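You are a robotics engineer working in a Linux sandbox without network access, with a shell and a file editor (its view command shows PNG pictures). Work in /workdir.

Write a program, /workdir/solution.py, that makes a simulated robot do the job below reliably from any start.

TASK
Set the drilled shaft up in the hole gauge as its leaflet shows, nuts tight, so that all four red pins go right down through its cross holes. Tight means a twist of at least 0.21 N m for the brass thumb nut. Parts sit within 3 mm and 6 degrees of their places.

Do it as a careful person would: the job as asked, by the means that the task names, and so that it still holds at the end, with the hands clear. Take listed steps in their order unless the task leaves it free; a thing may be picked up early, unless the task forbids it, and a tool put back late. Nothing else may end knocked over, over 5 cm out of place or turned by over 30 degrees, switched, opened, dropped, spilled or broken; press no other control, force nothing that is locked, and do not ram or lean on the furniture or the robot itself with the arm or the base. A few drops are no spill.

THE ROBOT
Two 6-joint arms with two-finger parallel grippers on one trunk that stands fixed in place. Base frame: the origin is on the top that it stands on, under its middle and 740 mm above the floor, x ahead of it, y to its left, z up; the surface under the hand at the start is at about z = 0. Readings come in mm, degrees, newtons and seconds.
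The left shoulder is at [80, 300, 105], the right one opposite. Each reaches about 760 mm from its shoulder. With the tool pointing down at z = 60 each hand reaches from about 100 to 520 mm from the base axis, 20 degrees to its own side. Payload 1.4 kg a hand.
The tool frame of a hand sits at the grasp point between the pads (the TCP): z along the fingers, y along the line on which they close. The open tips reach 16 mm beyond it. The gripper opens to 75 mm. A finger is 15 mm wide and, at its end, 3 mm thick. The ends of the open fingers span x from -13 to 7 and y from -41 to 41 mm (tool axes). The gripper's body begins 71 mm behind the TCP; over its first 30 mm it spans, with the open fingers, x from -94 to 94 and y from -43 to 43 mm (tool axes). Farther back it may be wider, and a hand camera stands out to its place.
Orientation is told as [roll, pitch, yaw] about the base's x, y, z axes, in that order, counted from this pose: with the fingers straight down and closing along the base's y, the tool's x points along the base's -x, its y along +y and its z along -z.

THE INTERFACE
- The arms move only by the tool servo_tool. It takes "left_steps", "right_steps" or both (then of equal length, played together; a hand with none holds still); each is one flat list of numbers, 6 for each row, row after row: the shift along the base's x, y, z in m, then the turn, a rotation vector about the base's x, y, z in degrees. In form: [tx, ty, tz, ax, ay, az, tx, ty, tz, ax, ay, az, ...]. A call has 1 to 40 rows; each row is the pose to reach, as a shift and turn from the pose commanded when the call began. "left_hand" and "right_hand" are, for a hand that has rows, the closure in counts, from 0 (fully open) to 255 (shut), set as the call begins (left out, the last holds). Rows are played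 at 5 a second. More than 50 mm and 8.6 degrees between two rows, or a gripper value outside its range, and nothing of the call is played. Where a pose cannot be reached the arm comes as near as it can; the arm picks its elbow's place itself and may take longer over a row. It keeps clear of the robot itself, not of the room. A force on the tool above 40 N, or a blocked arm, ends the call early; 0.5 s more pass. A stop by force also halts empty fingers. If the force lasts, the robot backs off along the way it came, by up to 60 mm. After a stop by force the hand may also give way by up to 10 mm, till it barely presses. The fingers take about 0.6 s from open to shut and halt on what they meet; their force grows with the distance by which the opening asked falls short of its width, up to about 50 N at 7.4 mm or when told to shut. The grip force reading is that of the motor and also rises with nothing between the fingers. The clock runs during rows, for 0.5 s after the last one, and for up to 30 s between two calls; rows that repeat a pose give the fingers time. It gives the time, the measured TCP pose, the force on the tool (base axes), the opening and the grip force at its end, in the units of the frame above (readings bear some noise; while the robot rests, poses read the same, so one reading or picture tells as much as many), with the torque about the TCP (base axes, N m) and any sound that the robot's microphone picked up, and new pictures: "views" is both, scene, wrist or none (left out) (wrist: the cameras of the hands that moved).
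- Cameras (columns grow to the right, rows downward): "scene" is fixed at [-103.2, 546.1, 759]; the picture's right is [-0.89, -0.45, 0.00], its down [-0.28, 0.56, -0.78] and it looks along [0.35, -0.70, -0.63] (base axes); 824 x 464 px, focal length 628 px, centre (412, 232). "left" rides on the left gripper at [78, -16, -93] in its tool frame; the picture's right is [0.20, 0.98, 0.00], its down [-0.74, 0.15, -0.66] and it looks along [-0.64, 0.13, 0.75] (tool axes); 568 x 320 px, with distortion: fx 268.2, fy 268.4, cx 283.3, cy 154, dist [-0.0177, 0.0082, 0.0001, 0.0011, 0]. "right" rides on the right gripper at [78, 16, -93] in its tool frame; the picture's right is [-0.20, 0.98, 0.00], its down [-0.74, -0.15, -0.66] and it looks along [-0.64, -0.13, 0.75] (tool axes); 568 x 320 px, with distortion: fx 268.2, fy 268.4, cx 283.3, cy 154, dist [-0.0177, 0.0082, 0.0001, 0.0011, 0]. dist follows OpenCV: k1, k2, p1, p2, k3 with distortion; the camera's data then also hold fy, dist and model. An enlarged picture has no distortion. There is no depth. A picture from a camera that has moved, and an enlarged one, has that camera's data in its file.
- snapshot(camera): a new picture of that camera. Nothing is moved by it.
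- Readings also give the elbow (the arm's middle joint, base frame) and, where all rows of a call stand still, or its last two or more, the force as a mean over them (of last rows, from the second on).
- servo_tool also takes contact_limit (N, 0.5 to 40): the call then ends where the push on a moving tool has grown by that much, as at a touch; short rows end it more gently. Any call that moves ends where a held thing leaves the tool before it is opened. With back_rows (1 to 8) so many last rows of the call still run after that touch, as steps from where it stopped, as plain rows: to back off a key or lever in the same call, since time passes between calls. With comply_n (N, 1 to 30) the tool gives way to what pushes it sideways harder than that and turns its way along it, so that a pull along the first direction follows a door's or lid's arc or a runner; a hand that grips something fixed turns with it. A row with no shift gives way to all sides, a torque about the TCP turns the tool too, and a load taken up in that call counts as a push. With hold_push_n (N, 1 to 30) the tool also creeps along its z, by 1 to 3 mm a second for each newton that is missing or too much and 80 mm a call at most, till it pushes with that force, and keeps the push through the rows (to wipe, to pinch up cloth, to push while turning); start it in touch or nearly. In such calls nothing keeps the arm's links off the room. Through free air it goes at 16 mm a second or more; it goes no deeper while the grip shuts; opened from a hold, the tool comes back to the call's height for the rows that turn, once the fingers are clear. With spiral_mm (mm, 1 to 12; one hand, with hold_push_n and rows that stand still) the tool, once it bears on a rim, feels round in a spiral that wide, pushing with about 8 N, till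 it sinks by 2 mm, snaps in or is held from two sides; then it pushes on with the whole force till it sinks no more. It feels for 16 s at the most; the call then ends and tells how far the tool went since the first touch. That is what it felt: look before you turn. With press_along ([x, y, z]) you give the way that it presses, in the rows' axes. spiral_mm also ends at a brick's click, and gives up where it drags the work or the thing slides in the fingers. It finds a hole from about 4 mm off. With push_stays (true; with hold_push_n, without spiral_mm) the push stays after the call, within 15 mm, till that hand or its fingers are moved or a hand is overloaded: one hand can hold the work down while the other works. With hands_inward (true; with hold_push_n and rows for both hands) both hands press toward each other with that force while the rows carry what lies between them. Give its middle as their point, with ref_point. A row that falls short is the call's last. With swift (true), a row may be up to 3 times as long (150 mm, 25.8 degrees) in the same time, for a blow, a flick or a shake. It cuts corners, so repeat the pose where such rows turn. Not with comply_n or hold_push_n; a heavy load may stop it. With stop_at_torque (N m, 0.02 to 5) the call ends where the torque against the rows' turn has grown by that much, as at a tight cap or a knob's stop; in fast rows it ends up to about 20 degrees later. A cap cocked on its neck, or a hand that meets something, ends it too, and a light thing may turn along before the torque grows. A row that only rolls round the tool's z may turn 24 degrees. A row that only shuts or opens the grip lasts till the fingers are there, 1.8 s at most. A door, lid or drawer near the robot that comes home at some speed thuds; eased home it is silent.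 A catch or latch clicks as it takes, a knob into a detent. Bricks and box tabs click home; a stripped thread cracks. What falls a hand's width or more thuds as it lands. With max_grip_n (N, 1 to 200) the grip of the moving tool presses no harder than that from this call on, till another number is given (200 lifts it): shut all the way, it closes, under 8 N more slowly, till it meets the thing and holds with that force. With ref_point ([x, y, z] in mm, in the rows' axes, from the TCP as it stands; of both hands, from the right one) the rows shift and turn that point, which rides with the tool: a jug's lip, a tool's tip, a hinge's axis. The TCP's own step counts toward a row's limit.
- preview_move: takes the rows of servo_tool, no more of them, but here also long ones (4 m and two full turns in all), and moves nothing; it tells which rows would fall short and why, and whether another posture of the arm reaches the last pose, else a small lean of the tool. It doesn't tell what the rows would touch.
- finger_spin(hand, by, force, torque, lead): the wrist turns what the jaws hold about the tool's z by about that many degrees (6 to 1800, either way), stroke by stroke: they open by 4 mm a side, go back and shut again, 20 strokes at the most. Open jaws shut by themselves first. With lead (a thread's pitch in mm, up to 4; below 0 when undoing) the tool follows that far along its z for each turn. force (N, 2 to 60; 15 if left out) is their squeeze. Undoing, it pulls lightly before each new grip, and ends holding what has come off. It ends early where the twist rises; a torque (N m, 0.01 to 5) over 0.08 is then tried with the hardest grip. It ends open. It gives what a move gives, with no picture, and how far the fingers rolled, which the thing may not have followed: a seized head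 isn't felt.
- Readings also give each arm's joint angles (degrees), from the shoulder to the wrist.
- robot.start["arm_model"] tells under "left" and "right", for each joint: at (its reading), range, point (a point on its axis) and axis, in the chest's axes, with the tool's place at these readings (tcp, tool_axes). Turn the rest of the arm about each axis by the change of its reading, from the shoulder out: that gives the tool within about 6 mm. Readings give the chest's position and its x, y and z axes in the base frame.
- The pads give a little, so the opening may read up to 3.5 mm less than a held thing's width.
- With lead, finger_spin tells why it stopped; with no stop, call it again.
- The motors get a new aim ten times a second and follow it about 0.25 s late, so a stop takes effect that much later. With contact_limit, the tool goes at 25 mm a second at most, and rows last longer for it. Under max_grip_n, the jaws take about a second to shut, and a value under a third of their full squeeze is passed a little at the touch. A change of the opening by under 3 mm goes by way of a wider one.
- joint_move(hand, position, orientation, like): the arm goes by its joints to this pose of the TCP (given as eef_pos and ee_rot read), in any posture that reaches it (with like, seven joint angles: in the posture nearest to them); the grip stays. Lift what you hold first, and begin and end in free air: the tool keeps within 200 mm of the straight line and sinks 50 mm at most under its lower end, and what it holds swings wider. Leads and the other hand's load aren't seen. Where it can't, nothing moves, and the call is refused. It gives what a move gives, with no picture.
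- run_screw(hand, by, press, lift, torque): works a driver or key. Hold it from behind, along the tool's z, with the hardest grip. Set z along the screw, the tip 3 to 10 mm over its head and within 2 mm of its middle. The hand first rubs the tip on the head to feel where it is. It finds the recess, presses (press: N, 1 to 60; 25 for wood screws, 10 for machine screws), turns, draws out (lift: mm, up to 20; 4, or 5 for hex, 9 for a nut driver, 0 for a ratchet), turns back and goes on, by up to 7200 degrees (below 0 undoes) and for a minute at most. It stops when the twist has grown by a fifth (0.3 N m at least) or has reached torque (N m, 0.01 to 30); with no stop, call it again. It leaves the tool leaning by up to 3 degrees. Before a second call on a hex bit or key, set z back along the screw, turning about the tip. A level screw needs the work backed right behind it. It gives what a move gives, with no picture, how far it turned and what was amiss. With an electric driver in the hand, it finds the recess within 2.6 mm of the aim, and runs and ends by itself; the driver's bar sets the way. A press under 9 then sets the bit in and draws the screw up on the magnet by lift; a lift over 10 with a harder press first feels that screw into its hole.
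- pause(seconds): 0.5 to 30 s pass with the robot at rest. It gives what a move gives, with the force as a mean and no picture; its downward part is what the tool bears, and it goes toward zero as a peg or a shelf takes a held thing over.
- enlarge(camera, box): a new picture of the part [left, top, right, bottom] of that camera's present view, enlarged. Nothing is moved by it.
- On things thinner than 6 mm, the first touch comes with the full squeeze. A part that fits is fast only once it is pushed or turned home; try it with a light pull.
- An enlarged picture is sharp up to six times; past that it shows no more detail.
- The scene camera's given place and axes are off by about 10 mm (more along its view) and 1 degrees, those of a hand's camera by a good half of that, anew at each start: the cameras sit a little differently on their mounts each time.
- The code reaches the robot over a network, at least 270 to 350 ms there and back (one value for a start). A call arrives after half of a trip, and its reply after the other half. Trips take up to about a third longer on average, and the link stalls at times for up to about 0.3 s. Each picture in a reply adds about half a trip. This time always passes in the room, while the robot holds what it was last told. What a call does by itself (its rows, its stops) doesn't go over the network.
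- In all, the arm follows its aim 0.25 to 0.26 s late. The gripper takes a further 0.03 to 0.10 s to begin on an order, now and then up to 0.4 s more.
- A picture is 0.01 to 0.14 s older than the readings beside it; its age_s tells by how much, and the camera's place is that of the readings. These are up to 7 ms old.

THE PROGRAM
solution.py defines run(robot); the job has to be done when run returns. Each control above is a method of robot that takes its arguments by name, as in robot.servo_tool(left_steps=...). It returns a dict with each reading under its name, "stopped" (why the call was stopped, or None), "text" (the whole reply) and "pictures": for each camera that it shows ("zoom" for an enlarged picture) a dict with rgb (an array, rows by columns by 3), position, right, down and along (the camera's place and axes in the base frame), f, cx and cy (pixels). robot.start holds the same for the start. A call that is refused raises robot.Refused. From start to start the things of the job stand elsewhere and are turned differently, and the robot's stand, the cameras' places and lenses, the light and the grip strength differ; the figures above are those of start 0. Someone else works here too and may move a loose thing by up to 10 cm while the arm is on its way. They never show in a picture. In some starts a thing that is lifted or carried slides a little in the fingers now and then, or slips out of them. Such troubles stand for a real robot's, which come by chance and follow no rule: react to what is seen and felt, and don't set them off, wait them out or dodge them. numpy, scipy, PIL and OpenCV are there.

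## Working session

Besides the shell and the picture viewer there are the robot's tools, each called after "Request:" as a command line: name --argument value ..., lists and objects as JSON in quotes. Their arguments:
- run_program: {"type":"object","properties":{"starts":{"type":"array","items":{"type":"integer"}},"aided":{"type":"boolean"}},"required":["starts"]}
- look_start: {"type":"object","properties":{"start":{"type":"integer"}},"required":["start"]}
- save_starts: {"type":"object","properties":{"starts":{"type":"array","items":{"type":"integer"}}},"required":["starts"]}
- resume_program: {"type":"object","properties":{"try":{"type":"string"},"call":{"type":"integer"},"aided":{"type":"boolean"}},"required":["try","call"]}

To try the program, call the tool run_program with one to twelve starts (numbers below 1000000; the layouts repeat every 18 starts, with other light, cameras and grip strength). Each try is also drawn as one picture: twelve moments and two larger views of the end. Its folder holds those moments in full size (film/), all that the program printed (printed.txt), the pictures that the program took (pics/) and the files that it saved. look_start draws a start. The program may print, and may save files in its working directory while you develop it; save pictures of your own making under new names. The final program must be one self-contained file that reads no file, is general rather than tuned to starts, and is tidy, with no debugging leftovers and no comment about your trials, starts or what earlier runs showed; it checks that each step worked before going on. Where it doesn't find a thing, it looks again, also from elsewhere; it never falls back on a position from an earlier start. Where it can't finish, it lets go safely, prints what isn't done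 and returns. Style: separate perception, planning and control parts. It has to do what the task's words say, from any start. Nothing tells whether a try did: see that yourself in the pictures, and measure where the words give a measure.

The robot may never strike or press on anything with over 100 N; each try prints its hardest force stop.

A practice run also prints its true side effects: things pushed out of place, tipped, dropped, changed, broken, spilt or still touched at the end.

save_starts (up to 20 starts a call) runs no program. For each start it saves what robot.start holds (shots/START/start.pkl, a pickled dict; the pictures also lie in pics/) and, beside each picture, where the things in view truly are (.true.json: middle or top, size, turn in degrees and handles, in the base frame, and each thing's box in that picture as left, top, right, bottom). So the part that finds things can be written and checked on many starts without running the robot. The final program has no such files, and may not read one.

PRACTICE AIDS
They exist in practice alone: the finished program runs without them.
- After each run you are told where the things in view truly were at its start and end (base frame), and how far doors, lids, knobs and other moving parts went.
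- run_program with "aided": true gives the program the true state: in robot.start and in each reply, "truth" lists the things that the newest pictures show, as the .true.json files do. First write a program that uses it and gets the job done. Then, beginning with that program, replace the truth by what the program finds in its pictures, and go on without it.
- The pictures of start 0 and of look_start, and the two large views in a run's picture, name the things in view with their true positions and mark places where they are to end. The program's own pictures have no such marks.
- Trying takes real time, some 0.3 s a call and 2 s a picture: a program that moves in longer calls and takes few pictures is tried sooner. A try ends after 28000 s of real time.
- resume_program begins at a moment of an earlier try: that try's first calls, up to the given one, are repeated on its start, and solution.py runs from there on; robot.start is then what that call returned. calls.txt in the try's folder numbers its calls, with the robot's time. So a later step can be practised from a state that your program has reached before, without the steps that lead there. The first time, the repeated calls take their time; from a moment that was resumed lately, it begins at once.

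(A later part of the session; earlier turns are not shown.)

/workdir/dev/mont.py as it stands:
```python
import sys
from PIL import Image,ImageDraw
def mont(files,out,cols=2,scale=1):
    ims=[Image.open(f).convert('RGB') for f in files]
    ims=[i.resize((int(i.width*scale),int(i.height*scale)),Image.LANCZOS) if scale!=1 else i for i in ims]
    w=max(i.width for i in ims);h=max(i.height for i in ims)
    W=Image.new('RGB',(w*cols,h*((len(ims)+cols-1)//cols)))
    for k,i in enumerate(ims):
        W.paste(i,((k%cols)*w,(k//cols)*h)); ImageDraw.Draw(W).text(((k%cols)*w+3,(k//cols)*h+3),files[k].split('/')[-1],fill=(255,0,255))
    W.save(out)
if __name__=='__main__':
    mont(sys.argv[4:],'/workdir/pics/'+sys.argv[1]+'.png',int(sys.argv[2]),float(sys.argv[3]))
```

```bash
cd /workdir/dev; cat src/30_parts.py; cat src/55_plan.py
```

```text
# ======================================================================================
# The parts of the gauge: how they look, lie and may be gripped, and where they belong
# ======================================================================================

PLATE = 18.0                    # height of the base's top
BAR_LEVEL = PLATE + 35          # height of the posts
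STUDS, DOWELS, PIN_HOLES = (101.1, -101.1), (61.2, -61.2), (13, -13, 39, -39)
ALONG_X = pose(rotation=np.array([Y, Z, X]).T)

# A way of lying: the footprint (half sizes, at a level) that a tint then fills, the poses that share it, and
# whether it comes only from a fall, or from being kept in a holder.
Lie = namedtuple("Lie", "tint level footprint poses fallen kept", defaults=[False, False])
# A place in the gauge: how far above it the part first touches, and the points that must meet.
Seat = namedtuple("Seat", "name kind pose entry feelers")


class Grip:
    """The tool's pose in the part's frame, the width between the fingers and a penalty."""

    def __init__(self, tool, width, cost):
        self.tool, self.width, self.cost = tool, width, cost


class Kind:
    """A kind of thing.

    twins are the turns after which it is the same as before; found is the least share of its edges that a
    picture must bear out; makeshifts are (pose, penalty) in which it may be left in a seat if no hand gets it home.
    """

    def __init__(self, name, count, shape, boxes, lies, twins=(), grips=(), spheres=(), found=0.72, makeshifts=()):
        self.name, self.count, self.shape, self.boxes, self.lies = name, count, shape, boxes, lies
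        self.twins, self.found, self.makeshifts = [pose(rotation=twin) for twin in twins], found, list(makeshifts)
        self.grips, self.spheres = grips, np.array(spheres, float)
        self.middle = (shape.corners.min(0) + shape.corners.max(0)) / 2
        self.size = float(np.linalg.norm(shape.corners - self.middle, axis=1).max())
        self.heart = carry(inverse(lies[0].poses[0]), lies[0].level * Z)

    def spheres_at(self, place):
        return np.c_[carry(place, self.spheres[:, :3]), self.spheres[:, 3]]


def grip_at(bite, closing, tilt, width, place, cost=0.0):
    """A grip from above, tilted about its closing axis, with the point bite at place in the tool."""
    ahead = turn(np.multiply(closing, tilt)) @ -Z
    rotation = np.array([np.cross(closing, ahead), closing, ahead]).T
    return Grip(pose(bite - rotation @ place, rotation), width, cost)


def low_grip(bite, tilt, lean, width, height, less=0.0):
    """A grip of a point at a height over the table, as deep as the fingertips of a leaning hand may go, or less."""
    down = rot_y(-lean) @ Z
    side = (3 * down[0] - 1) * X
    depth = ((FINGER_TIP - side) @ down).max() - height + 0.6
    return grip_at(bite, Y, tilt, width, side + (depth + less) / down[2] * Z, 6 * less)


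def lying(middle, rotation, height, span):
    """Poses with the point middle at a height, turned about the upright through a span of angles."""
    return [pose(height * Z, rot_z(yaw) @ rotation) @ pose(-middle) for yaw in range(0, span, 30)]


def make_base():
    shape = Shape(teal, 2.5)
    shape.block((-125, -44.85, 2.4), (125, 44.85, PLATE), 0.5)
    boxes = [((-125, -45, 0), (125, 45, PLATE), 0)]
    for x in STUDS:
        top = BAR_LEVEL + 24.2
        shape.lathe(pose((x, 0, 0)), [(0, PLATE), (10, PLATE), (10, BAR_LEVEL - 1.6), (8.4, BAR_LEVEL),
                                      (4, BAR_LEVEL), (4, top - 1), (3, top), (0, top)])
        boxes += [((x - 10, -10, 0), (x + 10, 10, BAR_LEVEL), 10), ((x - 4, -4, 0), (x + 4, 4, top), 4)]
    for x, y in itertools.product(DOWELS, (13, -13)):
        shape.lathe(pose((x, y, PLATE)), [(0, 0), (2.95, 0), (2.95, 8), (2.35, 8.6), (0, 8.6)])
        boxes.append(((x - 3, y - 3, 0), (x + 3, y + 3, PLATE + 8.6), 3))
    return Kind("base", 1, shape, boxes, [Lie(teal, 12, (125, 45), [pose()])])


def make_holder():
    shape = Shape(None, 2.5)
    shape.block((-40, -40, 0), (40, 40, 35), 0.5)
    return Kind("pin holder", 1, shape, [((-41, -41, 0), (41, 41, 35), 0)], [Lie(wood, 22, (42, 42), [pose()])])


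def make_vee():
    shape = Shape(None, 1.5)
    half = [(0, 0), (23, 0), (23, 30), (11, 30), (0, 19)]
    shape.prism(ALONG_X, half[1:] + [(-y, z) for y, z in half[3:0:-1]], -10, 10)
    for sign in (1, -1):
        shape.solid([(x, sign * y, z) for x in (-10, 10) for y, z in half])
        shape.ring(pose(sign * 13 * Y), 4.3, 0, (0, -1), (-1, -1), 2)
    middle = 15 * Z
    lies = [Lie(slate, height, (27, 27), lying(middle, rotation, height, span), rotation[2, 2] < 1)
            for rotation, height, span in ((rot_x(0), 15, 180), (rot_y(90), 10, 360), (rot_x(90), 23, 360),
                                           (rot_x(180), 15, 180))]
    grips = [grip_at(middle, closing, tilt, width, (-2, 0, 8), cost)
             for closing, width, cost in ((Y, 46, 0), (X, 20, 3)) for tilt in range(-180, 180, 15)]
    grips += [low_grip(middle, 90 * sign + lean, lean, 46, 10, 1) for sign in (1, -1) for lean in (45, -45, 55, -55)]
    spheres = [(x, y, z, 5) for x in (-6, 6) for y in (-19, -6, 6, 19) for z in (5, 25)]
    return Kind("vee block", 2, shape, [((-10, -23, 0), (10, 23, 30), 0)], lies, (rot_z(0), rot_z(180)), grips, spheres)


def make_shaft():
    shape = Shape(lit, 2.5)
    half = [(5, 73.8), (4, 73.8), (4, 90), (0, 90)]
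    shape.lathe(ALONG_X, [(r, -x) for r, x in half[::-1]] + half)
    angles = np.radians(np.arange(15, 360, 30.0))
    radial = np.c_[np.cos(angles), np.sin(angles), 0 * angles]
    for x, sign in itertools.product(PIN_HOLES, (1, -1)):
        rim = 1.6 * radial + np.sqrt(25 - (1.6 * radial[:, 1:2]) ** 2) * sign * Z
        outward = unit(rim * (0, 1, 1))
        shape.add(rim + x * X, unit(np.cross(outward, radial)), outward, -outward - 0.1 * radial, 2, True)
    lies = [Lie(unwooden, 21, (68, 4.5), [pose((x, 0, 21)) for x in range(-21, 22, 7)], kept=True),
            Lie(gleam, 5, (90, 4.5), [pose(5 * Z, rot_x(roll)) for roll in range(0, 180, 30)], True)]
    grips = [grip_at(0 * Z, Y, tilt, 10, (-2, 0, depth), cost)
             for tilt in (0, 15, -15) for depth, cost in ((6, 0), (11, 8))]
    grips = [Grip(pose(rotation=rot_x(roll)) @ grip.tool, 10, grip.cost)
             for grip in grips for roll in range(-90, 90, 10)]
    twins = [rot_z(yaw) @ rot_x(roll) for yaw in (0, 180) for roll in (0, 180)]
    return Kind("shaft", 1, shape, [((-90, -5, -5), (90, 5, 5), 0)], lies, twins, grips,
                [(x, 0, 0, 5) for x in np.linspace(-86, 86, 19)], 0.56,
                [(pose(rotation=rot_x(sign * roll)), 150 + 2 * roll) for roll in (20, 40, 60) for sign in (1, -1)])


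def make_bar():
    shape = Shape(yellow, 2.5)
    shape.prism(pose(), [(-116, -14), (116, -14), (116, 14), (-116, 14)], 0, 12)
    shape.solid(list(itertools.product((-116, 116), (-14, 14), (0, 10.3))))
    for x, radius in [(x, 1.78) for x in PIN_HOLES] + [(x, 4.28) for x in STUDS]:
        shape.ring(pose(x * X), radius + 1.4, 12, (0, 1), (-1, 1))
        shape.ring(pose(x * X), radius, 10.6, (-1, 1), (-1, 0))
    grips = [grip_at(6 * Z, Y, tilt, 28, (-1, 0, 10)) for tilt in (0, 10, -10, 20, -20)]
    return Kind("bar", 1, shape, [((-116, -14, 0), (116, 14, 12), 0)], [Lie(yellow, 9, (116, 14), [pose()])],
                (rot_z(0), rot_z(180)), grips, [(x, y, 6, 6) for x in np.linspace(-111, 111, 21) for y in (-9, 9)])


def make_nut():
    shape = Shape(None, 1.5, 0.8)
    shape.lathe(pose(), [(0, 7), (14.85, 7), (14.85, 16), (0, 16)])
    shape.lathe(pose(), [(0, 0), (8, 0), (8, 7), (0, 7)], 0.5)
    shape.ring(pose(), 4.9, 16, (0, 1), (-1, 1))
    shape.ring(pose(), 4.9, 0, (0, -1), (-1, -1))
    middle = 11.5 * Z
    lies = [Lie(brass, 13, (14, 14), [pose()]),
            Lie(brass, 14, (12, 12), lying(middle, rot_x(90), 14.8, 360), True),
            Lie(brass, 14, (13, 13), lying(middle, rot_x(46.7), 13.8, 360), True),
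            Lie(brass, 8, (14, 14), lying(middle, rot_x(180), 4.5, 1), True)]
    grips = [grip_at(middle, Y, tilt, 29.5, (0, 0, 7.5)) for tilt in sorted(range(-135, 136, 15), key=abs)]
    grips += [low_grip(middle, 180 + tilt, tilt, 29.5, 4.5) for tilt in range(-60, 61, 15)]
    spheres = [(9 * np.cos(a), 9 * np.sin(a), 11, 6) for a in np.arange(8) * np.pi / 4] + [(0, 0, 7, 7)]
    return Kind("thumb nut", 2, shape, [((-15, -15, 0), (15, 15, 16), 15)], lies,
                [rot_z(yaw) for yaw in range(0, 360, 15)], grips, spheres)


def make_pin():
    shape = Shape(red, 1.2)
    shape.lathe(pose(), [(0, 0), (6, 0), (7, 1), (7, 19), (6, 20), (0, 20)], tinted=True)
    shape.lathe(pose(), [(0, -30), (0.4, -30), (1.4, -25.6), (1.4, 0), (0, 0)], 0.5)
    lies = [Lie(red, 45, (8, 8), [pose(35 * Z)], kept=True), Lie(red, 7, (8, 8), lying(10 * Z, rot_y(90), 7, 360))]
    grips = [grip_at(10 * Z, Y, tilt, 14, (-1, 0, 9)) for tilt in (0, -15, 15, -30, 30)]
    grips += [low_grip(11 * Z, sign * tilt, sign * (tilt - 90), 14, 7, less) for sign in (1, -1)
              for tilt in (55, 62, 70, 80, 90, 105, 120) for less in ((0, 2.5) if 70 < tilt < 120 else (0,))]
    spheres = [(0, 0, z, 7) for z in (5, 15)] + [(0, 0, z, 2) for z in (-7, -14, -21, -28)]
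    return Kind("pin", 4, shape, [((-7, -7, 0), (7, 7, 20), 7), ((-1.5, -1.5, -30), (1.5, 1.5, 0), 1.5)], lies,
                [rot_z(yaw) for yaw in range(0, 360, 15)], grips, spheres,
                makeshifts=[(pose(short * Z), 3 * short) for short in (4, 8)])


BASE, HOLDER, VEE, SHAFT, BAR, NUT, PIN = (
    make() for make in (make_base, make_holder, make_vee, make_shaft, make_bar, make_nut, make_pin))
PARTS = (BAR, SHAFT, VEE, NUT, PIN)
LOOSE_KINDS = (HOLDER,) + PARTS
SHAFT_REST = ((-72, -20, -21), (72, 20, -12), 0), ((-72, -20, -21), (-50, 20, 2), 0), ((50, -20, -21), (72, 20, 2), 0)
STEPS = [[Seat("vee block %d" % (i + 1), VEE, pose((x, 0, PLATE)), 8.6, (13 * Y, -13 * Y))
          for i, x in enumerate(DOWELS)],
         [Seat("shaft", SHAFT, pose((0, 0, PLATE + 26.07)), 12, [(x, 0, z) for x in DOWELS for z in (-7, 7)])],
         [Seat("bar", BAR, pose(BAR_LEVEL * Z), 24.2, [x * X for x in STUDS])],
         [Seat("thumb nut %d" % (i + 1), NUT, pose((x, 0, BAR_LEVEL + 12)), 12.2, (0 * Z, 16 * Z))
          for i, x in enumerate(STUDS)],
         [Seat("pin %d" % (i + 1), PIN, pose((x, 0, BAR_LEVEL + 12)), 30, (-30 * Z, -10 * Z))
          for i, x in enumerate(PIN_HOLES)]]
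SEATS = [seat for step in STEPS for seat in step]


def misfit(seat, place):
    """How far a part, at a pose in the gauge's frame, is beside its seat and how far above it."""
    misses = min((carry(place, seat.feelers) - carry(seat.pose @ twin, seat.feelers) for twin in seat.kind.twins),
                 key=lambda misses: misses.std(0).sum())
    return float(np.linalg.norm(misses[:, :2], axis=1).max()), float(misses[:, 2].max())


# ======================================================================================
# Planning: which hand takes which part by which grip
# ======================================================================================

STAND_OFF = 45.0        # the hand comes and goes along its fingers from this far
HOVER = 5.0             # gap under a part while it is lined up with its seat
LIFT = 12.0             # a part that stands free is taken straight up this far
RELAY_COST = 45.0
NUT_OPENING = 48.0

# A way to hold a part at one place: its awkwardness, the part's pose and how wide the fingers may open.
Hold = namedtuple("Hold", "cost pose opening")
# One carry of a thing; seat is None where it is only set down to be gripped anew, or pushed by a grip of no width.
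Move = namedtuple("Move", "cost side thing grip take put seat")


def sight_cost(model, tool, target, obstacles):
    """A penalty for a flat or a barred line of sight from the hand's camera to a point."""
    eye = carry(tool, model.mount[:3, 3])
    line = np.linspace(eye, target + 30 * unit(eye - target), 12)
    return max(0, angle_between(target - eye, -Z) - 60) + 30 * (obstacles.clearance(np.c_[line, [5] * 12]) < 0)


def rate_hold(model, kind, place, grip, obstacles, rise, exact=False):
    """The Hold of a part at a place, from which it can go straight up by rise; None if there is none.

    Unless the place must be met exactly, the fingers may at worst graze what lies next to it.
    """
    tool = place @ grip.tool
    if tool[2, 2] > -0.3 or abs(tool[2, 1]) > 0.72:
        return None
    postures = [model.joints(frame, MARGIN) for frame in (tool, shifted(tool, rise * Z))]
    if any(joints is None for joints in postures):
        return None
    way = [postures[0]] + [leaning(model, tool @ pose(-back * Z)) for back in (12, 26, STAND_OFF)]
    if any(joints is None for joints in way):
        return None
    strain = (0.25 * angle_between(tool[:3, 2], -Z) + 30 * abs(tool[2, 1]) + 0.1 * abs(postures[0][5])
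              + 0.15 * abs(postures[0][4] - 90) + max(0, 15 - min(map(joint_margin, postures)))
              + max(0, postures[0][0] - INWARD)
              + sight_cost(model, tool, carry(place, kind.heart), obstacles) * (1 if exact else 0.4))
    for setback in model.setbacks:
        change = as_move(inverse(setback) @ tool)
        strain += 70 * max(0, 1 - norm(change / (40, 40, 40, 35, 35, 35)))
    holds, floor = [], min(0, carry(place, kind.shape.corners)[:, 2].min())
    for gap in (10, 6, 3.5) if grip.width else (0,):
        hand = hand_spheres(grip.width + 2 * gap)
        if (carry(tool, hand[:, :3])[:, 2] - hand[:, 3]).min() < floor - 1:
            continue
        gaps = np.min([model.gaps(joints, hand, obstacles, -12) for joints in way], axis=0)
        room = gaps.min()
        if gaps[0] > 0 and room > (1 if exact else -6):
            cost = strain + 1.5 * (10 - gap) + 3 * max(0, 8 - room) + 15 * max(0, 1 - room) + 4 * max(0, 12 - gaps[0])
            holds.append(Hold(cost, place, grip.width + 2 * gap))
        if not -16 < room < 8:
            break
    return min(holds, key=lambda hold: hold.cost, default=None)


def holds_at(models, kind, place, obstacles, rise, keys=None, exact=False):
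    """The best Hold at a place for each (side, grip) that has one."""
    best = {}
    for side, grip in itertools.product(models, kind.grips) if keys is None else keys:
        holds = [rate_hold(models[side], kind, place @ twin, grip, obstacles, rise, exact) for twin in kind.twins]
        if any(holds):
            best[side, grip] = min(filter(None, holds), key=lambda hold: hold.cost)
    return best


def seat_holds(models, frame, seat, obstacles):
    """The Holds in which a part can be brought into a seat."""
    keys, holds = list(itertools.product(models, seat.kind.grips)), {}
    for change, penalty in [(pose(), 0)] + seat.kind.makeshifts:
        rise = seat.entry + HOVER - change[2, 3]
        found = holds_at(models, seat.kind, frame @ seat.pose @ change, obstacles, rise, keys, True)
        holds.update({key: hold._replace(cost=hold.cost + penalty) for key, hold in found.items()})
        keys = [key for key in keys if key not in holds]
    return holds


def occupant(bench, seat):
    """The loose part that stands in or on a seat without being home; or None."""
    return next((thing for thing in bench.spares(seat.kind) if misfit(seat, bench.in_gauge(thing))[0] < 8), None)


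def lift_height(bench, thing):
    """How far a thing must go straight up to be free of what it stands in."""
    for seat in SEATS:
        if occupant(bench, seat) is thing:
            return max(seat.entry + HOVER - misfit(seat, bench.in_gauge(thing))[1], 6)
    return 36 if thing.kind is PIN and thing.pose[2, 2] > 0.9 else LIFT


def best_move(thing, takes, puts, seat):
    moves = [Move(takes[side, grip].cost + put.cost + grip.cost, side, thing, grip, takes[side, grip], put, seat)
             for (side, grip), put in puts.items() if (side, grip) in takes]
    return min(moves, key=lambda move: move.cost, default=None)


def outdated(move, leeway=1):
    """Whether a thing has turned out to lie too far from where a move was planned for."""
    return norm(as_move(inverse(move.take.pose) @ move.thing.pose) / (9, 9, 9, 22, 22, 22)) > leeway


def free_spots(bench, thing, feet):
    """Points of the table with room for a thing, well within reach of some arms' feet; the best first."""
    obstacles = obstacles_of(bench, thing)
    points = level_grid(*bench.area, 25, 5).reshape(-1, 3)
    radius = min(thing.kind.size, 40)
    costs = np.array([max(abs(norm((point - foot)[:2]) - 280) for foot in feet) + 0.1 * norm(point - thing.middle)
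                      - 4 * obstacles.clearance(np.r_[point, radius + 15][None], -99) for point in points])
    spots = []
    for point in points[np.argsort(costs)]:
        if all(norm(point - spot) > 60 for spot in spots) and obstacles.clearance(np.r_[point, radius][None], -99) > 8:
            spots.append(point * (1, 1, 0))
    return spots


def table_poses(kind, spot):
    """The ways in which a part can be left on the table at a spot."""
    lies = {VEE: VEE.lies, PIN: PIN.lies[1:], NUT: NUT.lies[:2] + NUT.lies[3:]}
    if kind in lies:
        return [pose(spot) @ place for lie in lies[kind] for place in lie.poses]
    return [pose(spot + (5 * Z if kind is SHAFT else 0), rot_z(yaw)) for yaw in range(0, 180, 30)]


def has_room(obstacles, kind, place):
    return obstacles.clearance(kind.spheres_at(place), -99) > 8


def plan_relay(models, bench, thing, takes, puts):
    """The first of the moves that bring a thing to its seat by one stop on the table, or else by two; or None."""
    def cost(start, end):
        move = best_move(thing, start, end, None)
        return move.cost + RELAY_COST if move else np.inf

    kind, obstacles, relays = thing.kind, obstacles_of(bench, thing), []
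    first, last = (models[min(holds, key=lambda key: holds[key].cost)[0]].foot for holds in (takes, puts))
    choices = [free_spots(bench, thing, feet) for feet in ([first, last], [last], [first])]
    spots = list(dict.fromkeys(tuple(spot) for row in zip(*choices) for spot in row))
    for keys, most in ((list({**takes, **puts}), 12), (None, 6)):
        stops = []
        for tried, spot in enumerate(spots[:most]):
            if relays and tried >= 3:
                break
            stops += [holds_at(models, kind, place, obstacles, LIFT, keys)
                      for place in table_poses(kind, np.array(spot)) if has_room(obstacles, kind, place)]
            onward = [cost(stop, puts) for stop in stops]
            if keys is None:
                onward = [min(cost(stop, other) + rest for other, rest in zip(stops, onward)) for stop in stops]
            moves = [(best_move(thing, takes, stop, None), rest) for stop, rest in zip(stops, onward) if rest < np.inf]
            relays = [move._replace(cost=move.cost + rest) for move, rest in moves if move]
        if relays:
            return min(relays, key=lambda move: move.cost)
    return None


def push_starts(thing, way):
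    """Points just behind a thing from which fingertips can push it one way; those in line with its heart first."""
    spheres, beside = thing.kind.spheres_at(thing.pose), np.cross(Z, way)
    starts = [sphere[:3] - (sphere[3] + 10) * way + (3 - sphere[3]) * Z + share * sphere[3] * beside
              for sphere in spheres if sphere[3] > 4 for share in (0, 0.6, -0.6)]
    clear = [start for start in starts
             if (np.linalg.norm((spheres[:, :3] - start)[:, :2], axis=1) - spheres[:, 3]).min() > 7]
    return sorted(clear, key=lambda start: abs((start - thing.heart) @ beside))


def touching(point):
    """Tool poses, upright and tilted, with the shut fingertips down at a point."""
    angles = [(0, 0, roll) for roll in range(0, 360, 30)]
    for azimuth, tilt, roll in angles + list(itertools.product(range(0, 360, 30), (20, 50), range(0, 360, 90))):
        rotation = rot_z(azimuth) @ rot_y(tilt) @ rot_z(roll) @ DOWN
        tips = FINGER_TIP @ rotation.T
        yield pose(point - np.r_[tips[:, :2].mean(0), tips[:, 2].min() - 3 * abs(rotation[2, 1])], rotation)


def plan_push(models, thing, obstacles, shift):
    """The best Move that pushes a thing as near its heart as there is room for; or None."""
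    hand, path = hand_spheres(0), np.linspace(0 * Z, shift, 12)
    for start in push_starts(thing, unit(shift)):
        if obstacles.clearance(np.c_[start + path + 3 * Z, [3] * len(path)]) < 1:
            continue
        moves = []
        for tool, (side, model) in itertools.product(touching(start), models.items()):
            grip = Grip(inverse(thing.pose) @ tool, 0, 0)
            take = rate_hold(model, thing.kind, thing.pose, grip, obstacles, LIFT, True)
            put = take and rate_hold(model, thing.kind, shifted(thing.pose, shift), grip, obstacles, LIFT, True)
            sweep = (np.c_[carry(tool, hand[:, :3]) + step, hand[:, 3]] for step in path)
            if put and all(obstacles.clearance(spheres) > 0 for spheres in sweep):
                moves.append(Move(take.cost + put.cost, side, thing, grip, take, put, None))
        if moves:
            return min(moves, key=lambda move: move.cost)
    return None


def plan_shove(models, bench, thing):
    """A push that takes a hemmed-in thing to where it is easier to grip; or None."""
    def awkwardness(shift):
        holds = holds_at(models, kind, shifted(thing.pose, shift), obstacles, LIFT)
        return min((hold.cost for hold in holds.values()), default=np.inf)

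    def crowding(shift):
        return -obstacles.clearance(kind.spheres_at(shifted(thing.pose, shift)), -99)

    kind, obstacles, pushes = thing.kind, obstacles_of(bench, thing), []
    follows = 0.5 if kind.size > 50 else 1      # a long thing turns, and its middle goes half as far
    for yaw, length in itertools.product(range(0, 360, 15), (35, 70)):
        way = rot_z(yaw) @ X
        shift = follows * (length - 8) * way
        if max(crowding(shift), crowding(shift / 2)) < max(crowding(0 * Z), 0) + 3:
            pushes.append((awkwardness(shift) + 0.3 * length, length * way))
    present = awkwardness(0 * Z)
    pushes = sorted((push for push in pushes if push[0] < present), key=lambda push: push[0])
    return next(filter(None, (plan_push(models, thing, obstacles, shift) for _, shift in pushes)), None)


def plan_move(models, bench, seats):
    """The best next move toward filling one of some like seats; or None.

    A part that lies on the gauge goes first, else the one that is hardest to bring in.
    """
    spares = bench.spares(seats[0].kind)
    astray = next((thing for thing in spares if np.all(np.abs(bench.in_gauge(thing)[:2, 3]) < (135, 55))), None)
    obstacles = obstacles_of(bench, astray)
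    puts = [(seat, seat_holds(models, bench.frame, seat, obstacles)) for seat in seats
            if occupant(bench, seat) in (None, astray)]
    any_put = {}
    for key, hold in sorted((item for _, holds in puts for item in holds.items()), key=lambda item: -item[1].cost):
        any_put[key] = hold
    moves = []
    for thing in [astray] if astray else spares:
        takes = holds_at(models, thing.kind, thing.pose, obstacles_of(bench, thing), lift_height(bench, thing))
        options = list(filter(None, (best_move(thing, takes, holds, seat) for seat, holds in puts)))
        if takes and any_put and not any(move.cost < 110 for move in options):
            options += filter(None, [plan_relay(models, bench, thing, takes, any_put)])
        free = lift_height(bench, thing) == LIFT
        shove = plan_shove(models, bench, thing) if free and (thing.hemmed_in or not options) else None
        if shove or options:
            moves.append(shove or min(options, key=lambda move: move.cost))
    return max(moves, key=lambda move: move.cost, default=None)


def plan_put_aside(model, bench, grip, rotation):
    """A Hold that leaves the held thing on the table, upright as at a rotation; or None."""
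    kind, obstacles = bench.held.kind, obstacles_of(bench)
    tips = carry(grip.tool, hand_spheres(grip.width)[:, :3])
    lowest = (np.vstack([kind.shape.corners, tips]) @ rotation[2]).min()
    for spot in free_spots(bench, bench.held, [model.foot]):
        places = [pose(spot - lowest * Z, rot_z(yaw) @ rotation) for yaw in range(0, 360, 30)]
        holds = [rate_hold(model, kind, place, grip, obstacles, LIFT)
                 for place in places if has_room(obstacles, kind, place)]
        if any(holds):
            return min(filter(None, holds), key=lambda hold: hold.cost)
    return None


def nut_tool(frame, seat, yaw, height):
    """The tool's pose that grips a nut from above on its stud."""
    return frame @ seat.pose @ pose(height * Z, rot_z(yaw)) @ NUT.grips[0].tool


def plan_strokes(models, bench, seat):
    """The side whose hand can roll farthest about a stud, and the yaws at which a stroke begins and ends."""
    obstacles, hand = obstacles_of(bench, occupant(bench, seat)), hand_spheres(NUT_OPENING)
    best = (None, 0, 0)
    for side, model in models.items():
        last = None
        for yaw in range(-360, 360, 5):
            postures = [model.joints(nut_tool(bench.frame, seat, yaw, height), MARGIN + 1) for height in (-2, 12)]
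            if any(joints is None for joints in postures) or model.room(postures[1], hand, obstacles) < 3:
                last = None
                continue
            last = yaw if last is None else last
            if yaw - last > best[1] - best[2]:
                best = (side, yaw, last)
    return best
```

```bash
cd /workdir/runs/035_start137/pics; python3 /workdir/dev/mont.py a 4 0.55 236_zoom.png 246_zoom.png 249_zoom.png 251_zoom.png 255_zoom.png 257_zoom.png 261_zoom.png 264_zoom.png 272_zoom.png 275_zoom.png 278_zoom.png 280_zoom.png 284_zoom.png 300_zoom.png 302_zoom.png 335_zoom.png; python3 -c "
from PIL import Image; print(Image.open('/workdir/pics/a.png').size)"
```

```text
(1248, 700)
```

View /workdir/pics/a.png

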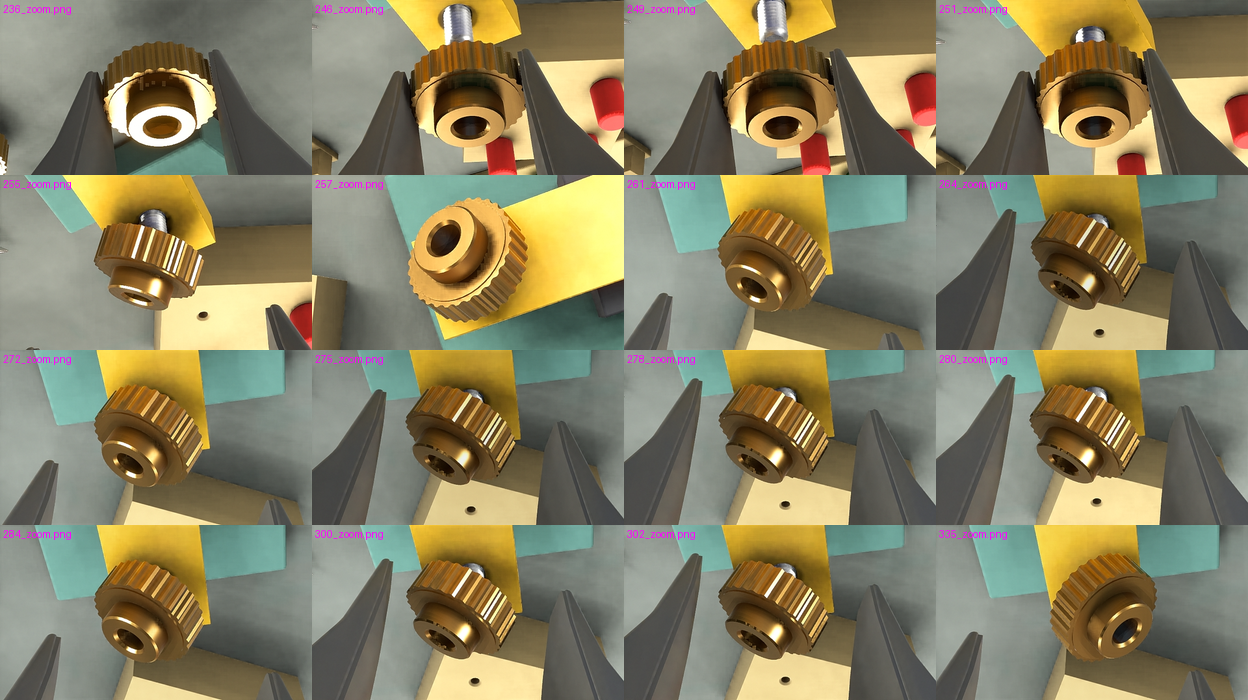

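```bash
cd /workdir/runs/035_start137/pics; python3 /workdir/dev/mont.py a 4 0.55 213_zoom.png 216_zoom.png 219_zoom.png 220_right.png 223_right.png 225_zoom.png 226_zoom.png 227_zoom.png 229_zoom.png 232_zoom.png 236_zoom.png 238_zoom.png
```

```text
(no output)
```

View /workdir/pics/a.png

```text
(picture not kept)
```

```bash
cd /workdir/dev; cat src/20_shape.py; cat t_flip.py; cat vw.py
```

```text
# ======================================================================================
# Perception: shapes, pictures and the fitting of shapes to edges
# ======================================================================================

def hues(colours):
    """Red less green and green less blue, in hundredths of the brightness."""
    r, g, b = np.moveaxis(colours, -1, 0)
    return 100 * (r - g) / (r + g + b + 30), 100 * (g - b) / (r + g + b + 30)


def teal(colours):
    return ramp(-hues(colours)[0], 2.5, 8)


def red(colours):
    warm, yellowish = hues(colours)
    return ramp(warm - np.abs(yellowish), 5, 13)


def yellow(colours):
    return ramp(hues(colours)[1], 1.5, 6)


def wood(colours):
    return ramp(hues(colours)[1], 1.2, 3.5)


def unwooden(colours):
    return 1 - wood(colours)


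def slate(colours):
    warm, yellowish = hues(colours)
    return ramp(-yellowish, 0.8, 2.2) * ramp(warm, -6, -3)


def brass(colours):
    bright = ramp(colours.mean(-1) / np.median(colours.mean(-1)), 1.15, 1.4)
    return np.maximum(yellow(colours), bright * (1 - teal(colours)))


def gleam(colours):
    """Narrow streaks of a picture that are brighter than what lies beside them."""
    return ramp(cv2.morphologyEx(colours.mean(-1), cv2.MORPH_TOPHAT, np.ones((15, 15))), 8, 30)


def lit(colours):
    return ramp(colours.mean(-1), 40, 120)


OUTLINE_TINTS = [None, teal, red, yellow, lit]


class Shape:
    """The edges that a rigid thing shows, and the convex solids with which it hides others."""

    def __init__(self, tint=None, pitch=2.0, roughness=0.4):
        self.tint, self.pitch, self.roughness = OUTLINE_TINTS.index(tint), pitch, roughness
        self.creases = np.empty((0, 14))    # point, tangent, two face normals, weight, tint
        self.cones, self.solids, self.corners = [], [], np.empty((0, 3))

    def add(self, points, tangents, normal_a, normal_b, weight, tinted):
        columns = [np.broadcast_to(c, points.shape) for c in (points, tangents, normal_a, normal_b)]
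        flags = np.broadcast_to([weight, tinted * self.tint], (len(points), 2))
        self.creases = np.vstack([self.creases, np.hstack(columns + [flags])])

    def _shares(self, length, least=2):
        count = max(least, int(length / self.pitch + 0.37))
        return (np.arange(count)[:, None] + 0.5) / count

    def edge(self, a, b, normal_a, normal_b, weight=1.0):
        a, b = np.asarray(a, float), np.asarray(b, float)
        trim = min(0.8 / norm(b - a), 0.2)
        shares = trim + (1 - 2 * trim) * self._shares(norm(b - a))
        self.add(a + shares * (b - a), unit(b - a), unit(normal_a), unit(normal_b), weight, True)

    def ring(self, frame, radius, height, normal_a, normal_b, weight=1.0, tinted=False):
        """A circle about frame's z; its faces' normals are given as (radial, axial)."""
        angles = 2 * np.pi * self._shares(2 * np.pi * radius, 12)
        radial = np.cos(angles) * frame[:3, 0] + np.sin(angles) * frame[:3, 1]
        axis = frame[:3, 2]
        normals = [unit(n[0] * radial + n[1] * axis) for n in (normal_a, normal_b)]
        self.add(frame[:3, 3] + radius * radial + height * axis, np.cross(axis, radial), *normals, weight, tinted)

    def solid(self, corners):
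        corners = np.asarray(corners, float)
        planes = ConvexHull(corners).equations
        self.solids.append(planes[np.unique(planes.round(4), axis=0, return_index=True)[1]])
        self.corners = np.vstack([self.corners, corners])

    def prism(self, frame, outline, low, high, weight=1.0):
        """Edges of an anticlockwise outline drawn out along frame's z."""
        outline = np.asarray(outline, float)
        axis = frame[:3, 2]
        bottom, top = (carry(frame, np.c_[outline, np.full(len(outline), h)]) for h in (low, high))
        normals = unit(np.cross(np.roll(bottom, -1, axis=0) - bottom, axis))
        for i in range(len(outline)):
            self.edge(bottom[i - 1], bottom[i], normals[i - 1], -axis, weight)
            self.edge(top[i - 1], top[i], normals[i - 1], axis, weight)
            self.edge(bottom[i], top[i], normals[i - 1], normals[i], weight)

    def block(self, low, high, foot=1.0):
        """A box; foot weighs its lower edges, which shadows blur where it stands on something."""
        first = len(self.creases)
        self.prism(pose(), [(low[0], low[1]), (high[0], low[1]), (high[0], high[1]), (low[0], high[1])],
                   low[2], high[2])
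        added = self.creases[first:]
        added[added[:, 2] < low[2] + 0.01, 12] *= foot
        self.solid(list(itertools.product(*zip(low, high))))

    def lathe(self, frame, profile, weight=1.0, tinted=False):
        """A body of revolution; the profile runs upward as (radius, height) from axis to axis."""
        profile = np.asarray(profile, float)
        steps = np.diff(profile, axis=0)
        normals = unit(np.c_[steps[:, 1], -steps[:, 0]])
        for i, (radius, height) in enumerate(profile[1:-1]):
            hollow = steps[i, 0] * steps[i + 1, 1] < steps[i, 1] * steps[i + 1, 0]
            self.ring(frame, radius, height, normals[i], normals[i + 1], weight * (0.3 if hollow else 1),
                      tinted and not hollow)
        angles = np.radians(np.arange(0, 360, 30.0))
        for (r0, z0), (r1, z1) in zip(profile[:-1], profile[1:]):
            if z1 - z0 > 1.6:
                self.cones.append((frame, r0, z0, r1, z1, weight, tinted * self.tint))
                self.solid(carry(frame, [(r * np.cos(a), r * np.sin(a), z)
                                         for r, z in ((max(r0, 0.1), z0), (max(r1, 0.1), z1)) for a in angles]))

    def join(self, other, frame):
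        creases = other.creases.copy()
        creases[:, :12] = (creases[:, :12].reshape(-1, 3) @ frame[:3, :3].T).reshape(-1, 12)
        creases[:, :3] += frame[:3, 3]
        self.creases = np.vstack([self.creases, creases])
        self.cones += [(frame @ cone[0],) + cone[1:] for cone in other.cones]
        self.solids += [planes @ inverse(frame) for planes in other.solids]
        self.corners = np.vstack([self.corners, carry(frame, other.corners)])

    def edges_from(self, eye):
        """Rows of point, tangent, outward direction, weight and the tint that ends there."""
        c = self.creases
        view = unit(eye - c[:, :3])
        facing = np.c_[np.sum(view * c[:, 6:9], 1), np.sum(view * c[:, 9:12], 1)]
        outline = facing.min(1) < 0.02
        rows = [np.c_[c[:, :6], c[:, 6:9] + c[:, 9:12], c[:, 12] * np.where(outline, 1, 0.5),
                      c[:, 13] * outline][facing.max(1) > 0.02]]
        for frame, r0, z0, r1, z1, weight, tint in self.cones:
            ex, ey, ez = carry(inverse(frame), eye)
            cosine = (r0 + (r1 - r0) / (z1 - z0) * (ez - z0)) / max(np.hypot(ex, ey), 1e-6)
            if abs(cosine) >= 1:
                continue
            shares = 0.05 + 0.9 * self._shares(z1 - z0)
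            for angle in np.arctan2(ey, ex) + np.array([-1, 1]) * np.arccos(cosine):
                radial = np.cos(angle) * frame[:3, 0] + np.sin(angle) * frame[:3, 1]
                a, b = (frame[:3, 3] + r * radial + z * frame[:3, 2] for r, z in ((r0, z0), (r1, z1)))
                rest = np.r_[unit(b - a), radial, weight, tint]
                rows.append(np.c_[a + shares * (b - a), np.tile(rest, (len(shares), 1))])
        return np.vstack(rows)

    def hides(self, eye, points, margin):
        """Which points (in the shape's own frame) lie behind it, grown by margin, as seen from eye."""
        hidden = np.zeros(len(points), bool)
        rays = points - eye
        for planes in self.solids:
            rate = rays @ planes[:, :3].T
            rate[np.abs(rate) < 1e-9] = 1e-9
            share = (margin - planes[:, 3] - planes[:, :3] @ eye) / rate
            enter = np.where(rate < 0, share, 0).max(1)
            hidden |= enter < np.where(rate > 0, share, 1).min(1)
        return hidden


class Picture:
    """A picture with its lens; points are given in the camera's axes (right, down, along)."""

    def __init__(self, data, cast=np.ones(3)):
        self.rgb = np.minimum(np.asarray(data["rgb"])[..., :3] / cast, 255 / max(cast)).astype(np.float32)
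        self.size = np.array(self.rgb.shape[1::-1])
        self.focal = np.array([data["f"], data.get("fy", data["f"])], float)
        self.centre = np.array([data["cx"], data["cy"]], float) - 0.5
        self.dist = np.asarray(data.get("dist", np.zeros(5)), float)

    def colour_cast(self):
        """The camera's colour gains, taking most of the picture for grey."""
        pixels = cv2.blur(self.rgb, (5, 5)).reshape(-1, 3)
        pixels = pixels[(pixels.min(1) > 25) & (pixels.max(1) < 245)]
        return np.median(pixels / pixels.mean(1, keepdims=True), axis=0)

    def _distort(self, flat):
        k1, k2, p1, p2, k3 = self.dist
        x, y = flat[..., 0], flat[..., 1]
        r2 = np.minimum(x * x + y * y, 3.0)
        scale = 1 + r2 * (k1 + r2 * (k2 + r2 * k3))
        return np.stack([x * scale + 2 * p1 * x * y + p2 * (r2 + 2 * x * x),
                         y * scale + p1 * (r2 + 2 * y * y) + 2 * p2 * x * y], -1)

    def project(self, points):
        points = np.asarray(points, float)
        flat = np.clip(points[..., :2] / np.maximum(points[..., 2:], 1e-3), -9, 9)
        return self._distort(flat) * self.focal + self.centre

    def rays(self, pixels):
        flat = bent = (np.asarray(pixels, float) - self.centre) / self.focal
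        for _ in range(3):
            flat = flat + bent - self._distort(flat)
        return np.concatenate([flat, np.ones_like(flat[..., :1])], -1)

    def contains(self, pixels, border=0):
        return np.all((pixels >= border) & (pixels <= self.size - 1 - border), axis=-1)

    def sample(self, pixels):
        pixels = np.asarray(pixels, np.float32)
        return cv2.remap(self.rgb, pixels[..., 0], pixels[..., 1], cv2.INTER_LINEAR, borderMode=cv2.BORDER_REPLICATE)


def mean_picture(pictures):
    mean = copy.copy(pictures[0])
    mean.rgb = np.mean([picture.rgb for picture in pictures], axis=0)
    return mean


class Fit:
    """A shape's pose, the share and the weight of its edges that a picture bears out, and the share in sight."""

    def __init__(self, place, score=0.0, support=0.0, seen=0.0):
        self.pose, self.score, self.support, self.seen = place, score, support, seen

    @property
    def merit(self):
        return self.support * self.score


class EdgeMatches:
    """For the visible edge points of a shape, the strongest picture edges across each of them."""

    CANDIDATES = 3

    def __init__(self, shape, place, pictures, covers, reach):
        eye = inverse(place)[:3, 3]
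        edges = shape.edges_from(eye)
        points = carry(place, edges[:, :3])
        free = ~shape.hides(eye, edges[:, :3], -0.3) & (points[:, 2] > 15)
        total = max(edges[free, 9].sum(), 1e-6)
        for cover, cover_place, margin in covers:
            back = inverse(cover_place)
            free[free] = ~cover.hides(back[:3, 3], carry(back, points[free]), margin)
        parts = []
        for picture in sorted(pictures, key=lambda p: -p.focal[0]):
            inside = free & picture.contains(picture.project(points), 3)
            if inside.any():
                parts.append(self._search(place, picture, edges[inside], reach))
                free &= ~inside
        self.count = sum(len(part[0]) for part in parts)
        if self.count:
            (self.points, self.planes, self.offsets, self.strengths, self.weights, self.scales,
             self.spans) = (np.concatenate(column) for column in zip(*parts))
            self.seen = self.weights.sum() / total

    def _search(self, place, picture, edges, reach):
        points = carry(place, edges[:, :3])
        pixels = picture.project(points)
        along = unit(picture.project(carry(place, edges[:, :3] + 0.1 * edges[:, 3:6])) - pixels)
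        across = along[:, ::-1] * (-1, 1)
        outward = picture.project(carry(place, edges[:, :3] + 0.1 * edges[:, 6:9])) - pixels
        across *= np.where(np.sum(across * outward, 1) < 0, -1, 1)[:, None]
        scales = picture.focal[0] / points[:, 2]
        span = float(np.clip(reach * np.median(scales), 2.0, 120.0))
        step = max(0.5, span / 30)
        offsets = step * np.arange(-int(span / step) - 5, int(span / step) + 6)
        lines = pixels[:, None] + offsets[:, None] * across[:, None]
        colours = sum(picture.sample(lines + side * along[:, None]) for side in (-1.2, 0, 1.2)) / 3
        change = np.zeros(colours.shape[:2], np.float32)
        change[:, 2:-2] = np.linalg.norm(colours[:, 4:] + colours[:, 3:-1] - colours[:, 1:-3] - colours[:, :-4], axis=2)
        strength = change / (change + 30 + 0.15 * colours.mean(2))
        strength *= change > 9
        for index in np.unique(edges[edges[:, 10] > 0, 10]):
            rows = edges[:, 10] == index
            tint = OUTLINE_TINTS[int(index)](colours[rows])
            drop = (tint[:, :-10] + tint[:, 2:-8] - tint[:, 8:-2] - tint[:, 10:]) / 2
            strength[rows, 5:-5] *= np.clip(0.15 + 1.5 * drop, 0.03, 1)
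        middle = change[:, 5:-5]
        before, after = change[:, 4:-6], change[:, 6:-4]
        peaks = np.where((middle >= before) & (middle > after) & picture.contains(lines[:, 5:-5], 1),
                         strength[:, 5:-5], 0)
        best = np.argsort(-peaks, axis=1)[:, :self.CANDIDATES]
        fraction = 0.5 * (before - after) / np.minimum(before - 2 * middle + after, -1e-6)
        found = offsets[5:-5][best] + step * np.clip(np.take_along_axis(fraction, best, 1), -1, 1)
        # Each search line is turned into a plane through the eye, so that residuals need no lens.
        planes = unit(np.cross(points, edges[:, 3:6] @ place[:3, :3].T))
        per_pixel = np.sum(planes * (picture.rays(pixels + across) - picture.rays(pixels)), 1)
        planes /= np.where(np.abs(per_pixel) < 1e-9, 1e-9, per_pixel)[:, None]
        return (edges[:, :3], planes, found, np.take_along_axis(peaks, best, 1), edges[:, 9], scales,
                np.full(len(edges), span))

    def linearise(self, place):
        """Offsets of the shape's edges along the search lines, and their change with a small move."""
        points = carry(place, self.points)
        now = np.sum(self.planes * points, 1) / points[:, 2]
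        slope = ((self.planes - now[:, None] * Z) / points[:, 2:]) @ place[:3, :3]
        return now, np.c_[slope, np.radians(np.cross(self.points, slope))]

    def weigh(self, now, width):
        """Residuals to the likeliest candidates, and the belief in each of them."""
        misses = self.offsets - now[:, None]
        likely = self.strengths / (1 + (misses / width[:, None]) ** 2) ** 2
        best = likely.argmax(1)[:, None]
        return np.take_along_axis(misses, best, 1)[:, 0], likely.max(1)


def fit_shape(shape, guess, covariance, pictures, covers=(), reaches=(4, 2, 1, 0.5), begin=None):
    """Moves a shape from its guessed pose before the camera onto the edges in the pictures.

    covers lists (shape, pose, margin) of what may hide it; reaches are the search distances by round.
    """
    place = guess if begin is None else begin
    prior = np.linalg.inv(covariance)
    for reach in reaches:
        matches = EdgeMatches(shape, place, pictures, covers, reach)
        if matches.count < 6:
            return Fit(guess)
        for share in (0.8, 0.55, 0.35, 0.25):
            now, slopes = matches.linearise(place)
            width = np.maximum(share * matches.spans, 0.7)
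            misses, belief = matches.weigh(now, width)
            weights = matches.weights * belief / (width ** 2 + (0.15 * matches.scales) ** 2)
            information = slopes.T @ (slopes * weights[:, None]) + prior
            pull = slopes.T @ (weights * misses) - prior @ as_move(inverse(guess) @ place)
            place = place @ small_move(np.linalg.solve(information, pull))
    belief = matches.weigh(matches.linearise(place)[0], np.maximum(1.2, shape.roughness * matches.scales))[1]
    support = float(matches.weights @ np.minimum(belief / 0.4, 1))
    return Fit(place, support / matches.weights.sum(), support, matches.seen)

from vw import *
import glob,sys
FL=pose(20*Z,rot_x(180))
rows=[]
for r in sorted(glob.glob('/workdir/runs/0[23]*/views.pkl')):
    run=r.split('/')[-2]
    if run<'025': continue
    try: V=load_views(run)
    except Exception as e: print(run,e);continue
    for d in V:
        if d['kind']!='pin' or d['tag'] not in('confirm','at grip','load','check'): continue
        if d['tag']=='load' and rows and rows[-1][0]==run and rows[-1][2]=='load' and d['n']-rows[-1][1]<25: continue
        v,b=mk(d);P=d['pose'];c=carry(P,10*Z)
        b.loose=[t for t in b.loose if not(t.kind is PIN and norm(t.heart-c)<12)]
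        cov=spread(1,3,pose(-10*Z));cv=b.covers(v,c,45)
        f=[v.fit(PIN.shape,p,spread(1,3,pose(10*Z)),cv,(2,1,0.6)) for p in (P,P@FL)]
        rows.append((run,d['n'],d['tag'],P[2,2],norm(c-v.camera[:3,3]),f[0].score,f[1].score,f[0].support,f[1].support,f[0].seen,f[1].seen))
pickle.dump(rows,open('flip.pkl','wb'))
print(len(rows))
for tag in('confirm','at grip','load','check'):
  for up in (0,1):
    R=[r for r in rows if r[2]==tag and (r[3]>.9)==up and r[4]<250]
    if not R: continue
    ds=np.array([r[6]-r[5] for r in R]);du=np.array([r[8]-r[7] for r in R])
    print(tag,up,len(R),'dscore',np.percentile(ds,[0,10,50,90,99,100]).round(2),'dsupport',np.percentile(du,[0,10,50,90,99,100]).round(1))
    for r in sorted(R,key=lambda r:r[5]-r[6])[:5]: print('   ',r[:3],np.round(r[3:],2))
from harness import *
def load_views(run):
    out=[];f=open('/workdir/runs/%s/views.pkl'%run,'rb')
    while True:
        try: out.append(pickle.load(f))
        except EOFError: return out
KN={k.name:k for k in LOOSE_KINDS}
def mk(d):
    ps=[]
    for p in d['pics']:
        q=copy.copy(p);q.rgb=cv2.imdecode(p.rgb,1).astype(np.float32);ps.append(q)
    v=View(ps[0],d['model'],d['joints'],d['opening'],None);v.pictures=ps;v.zoom=lambda *a:None
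    b=Bench(d['frame'])
    for s in SEATS:
        if s.name in d['seated']: b.mark(s,True)
    b.loose=[Thing(KN[n],p) for n,p in d['loose']]
    return v,b
```

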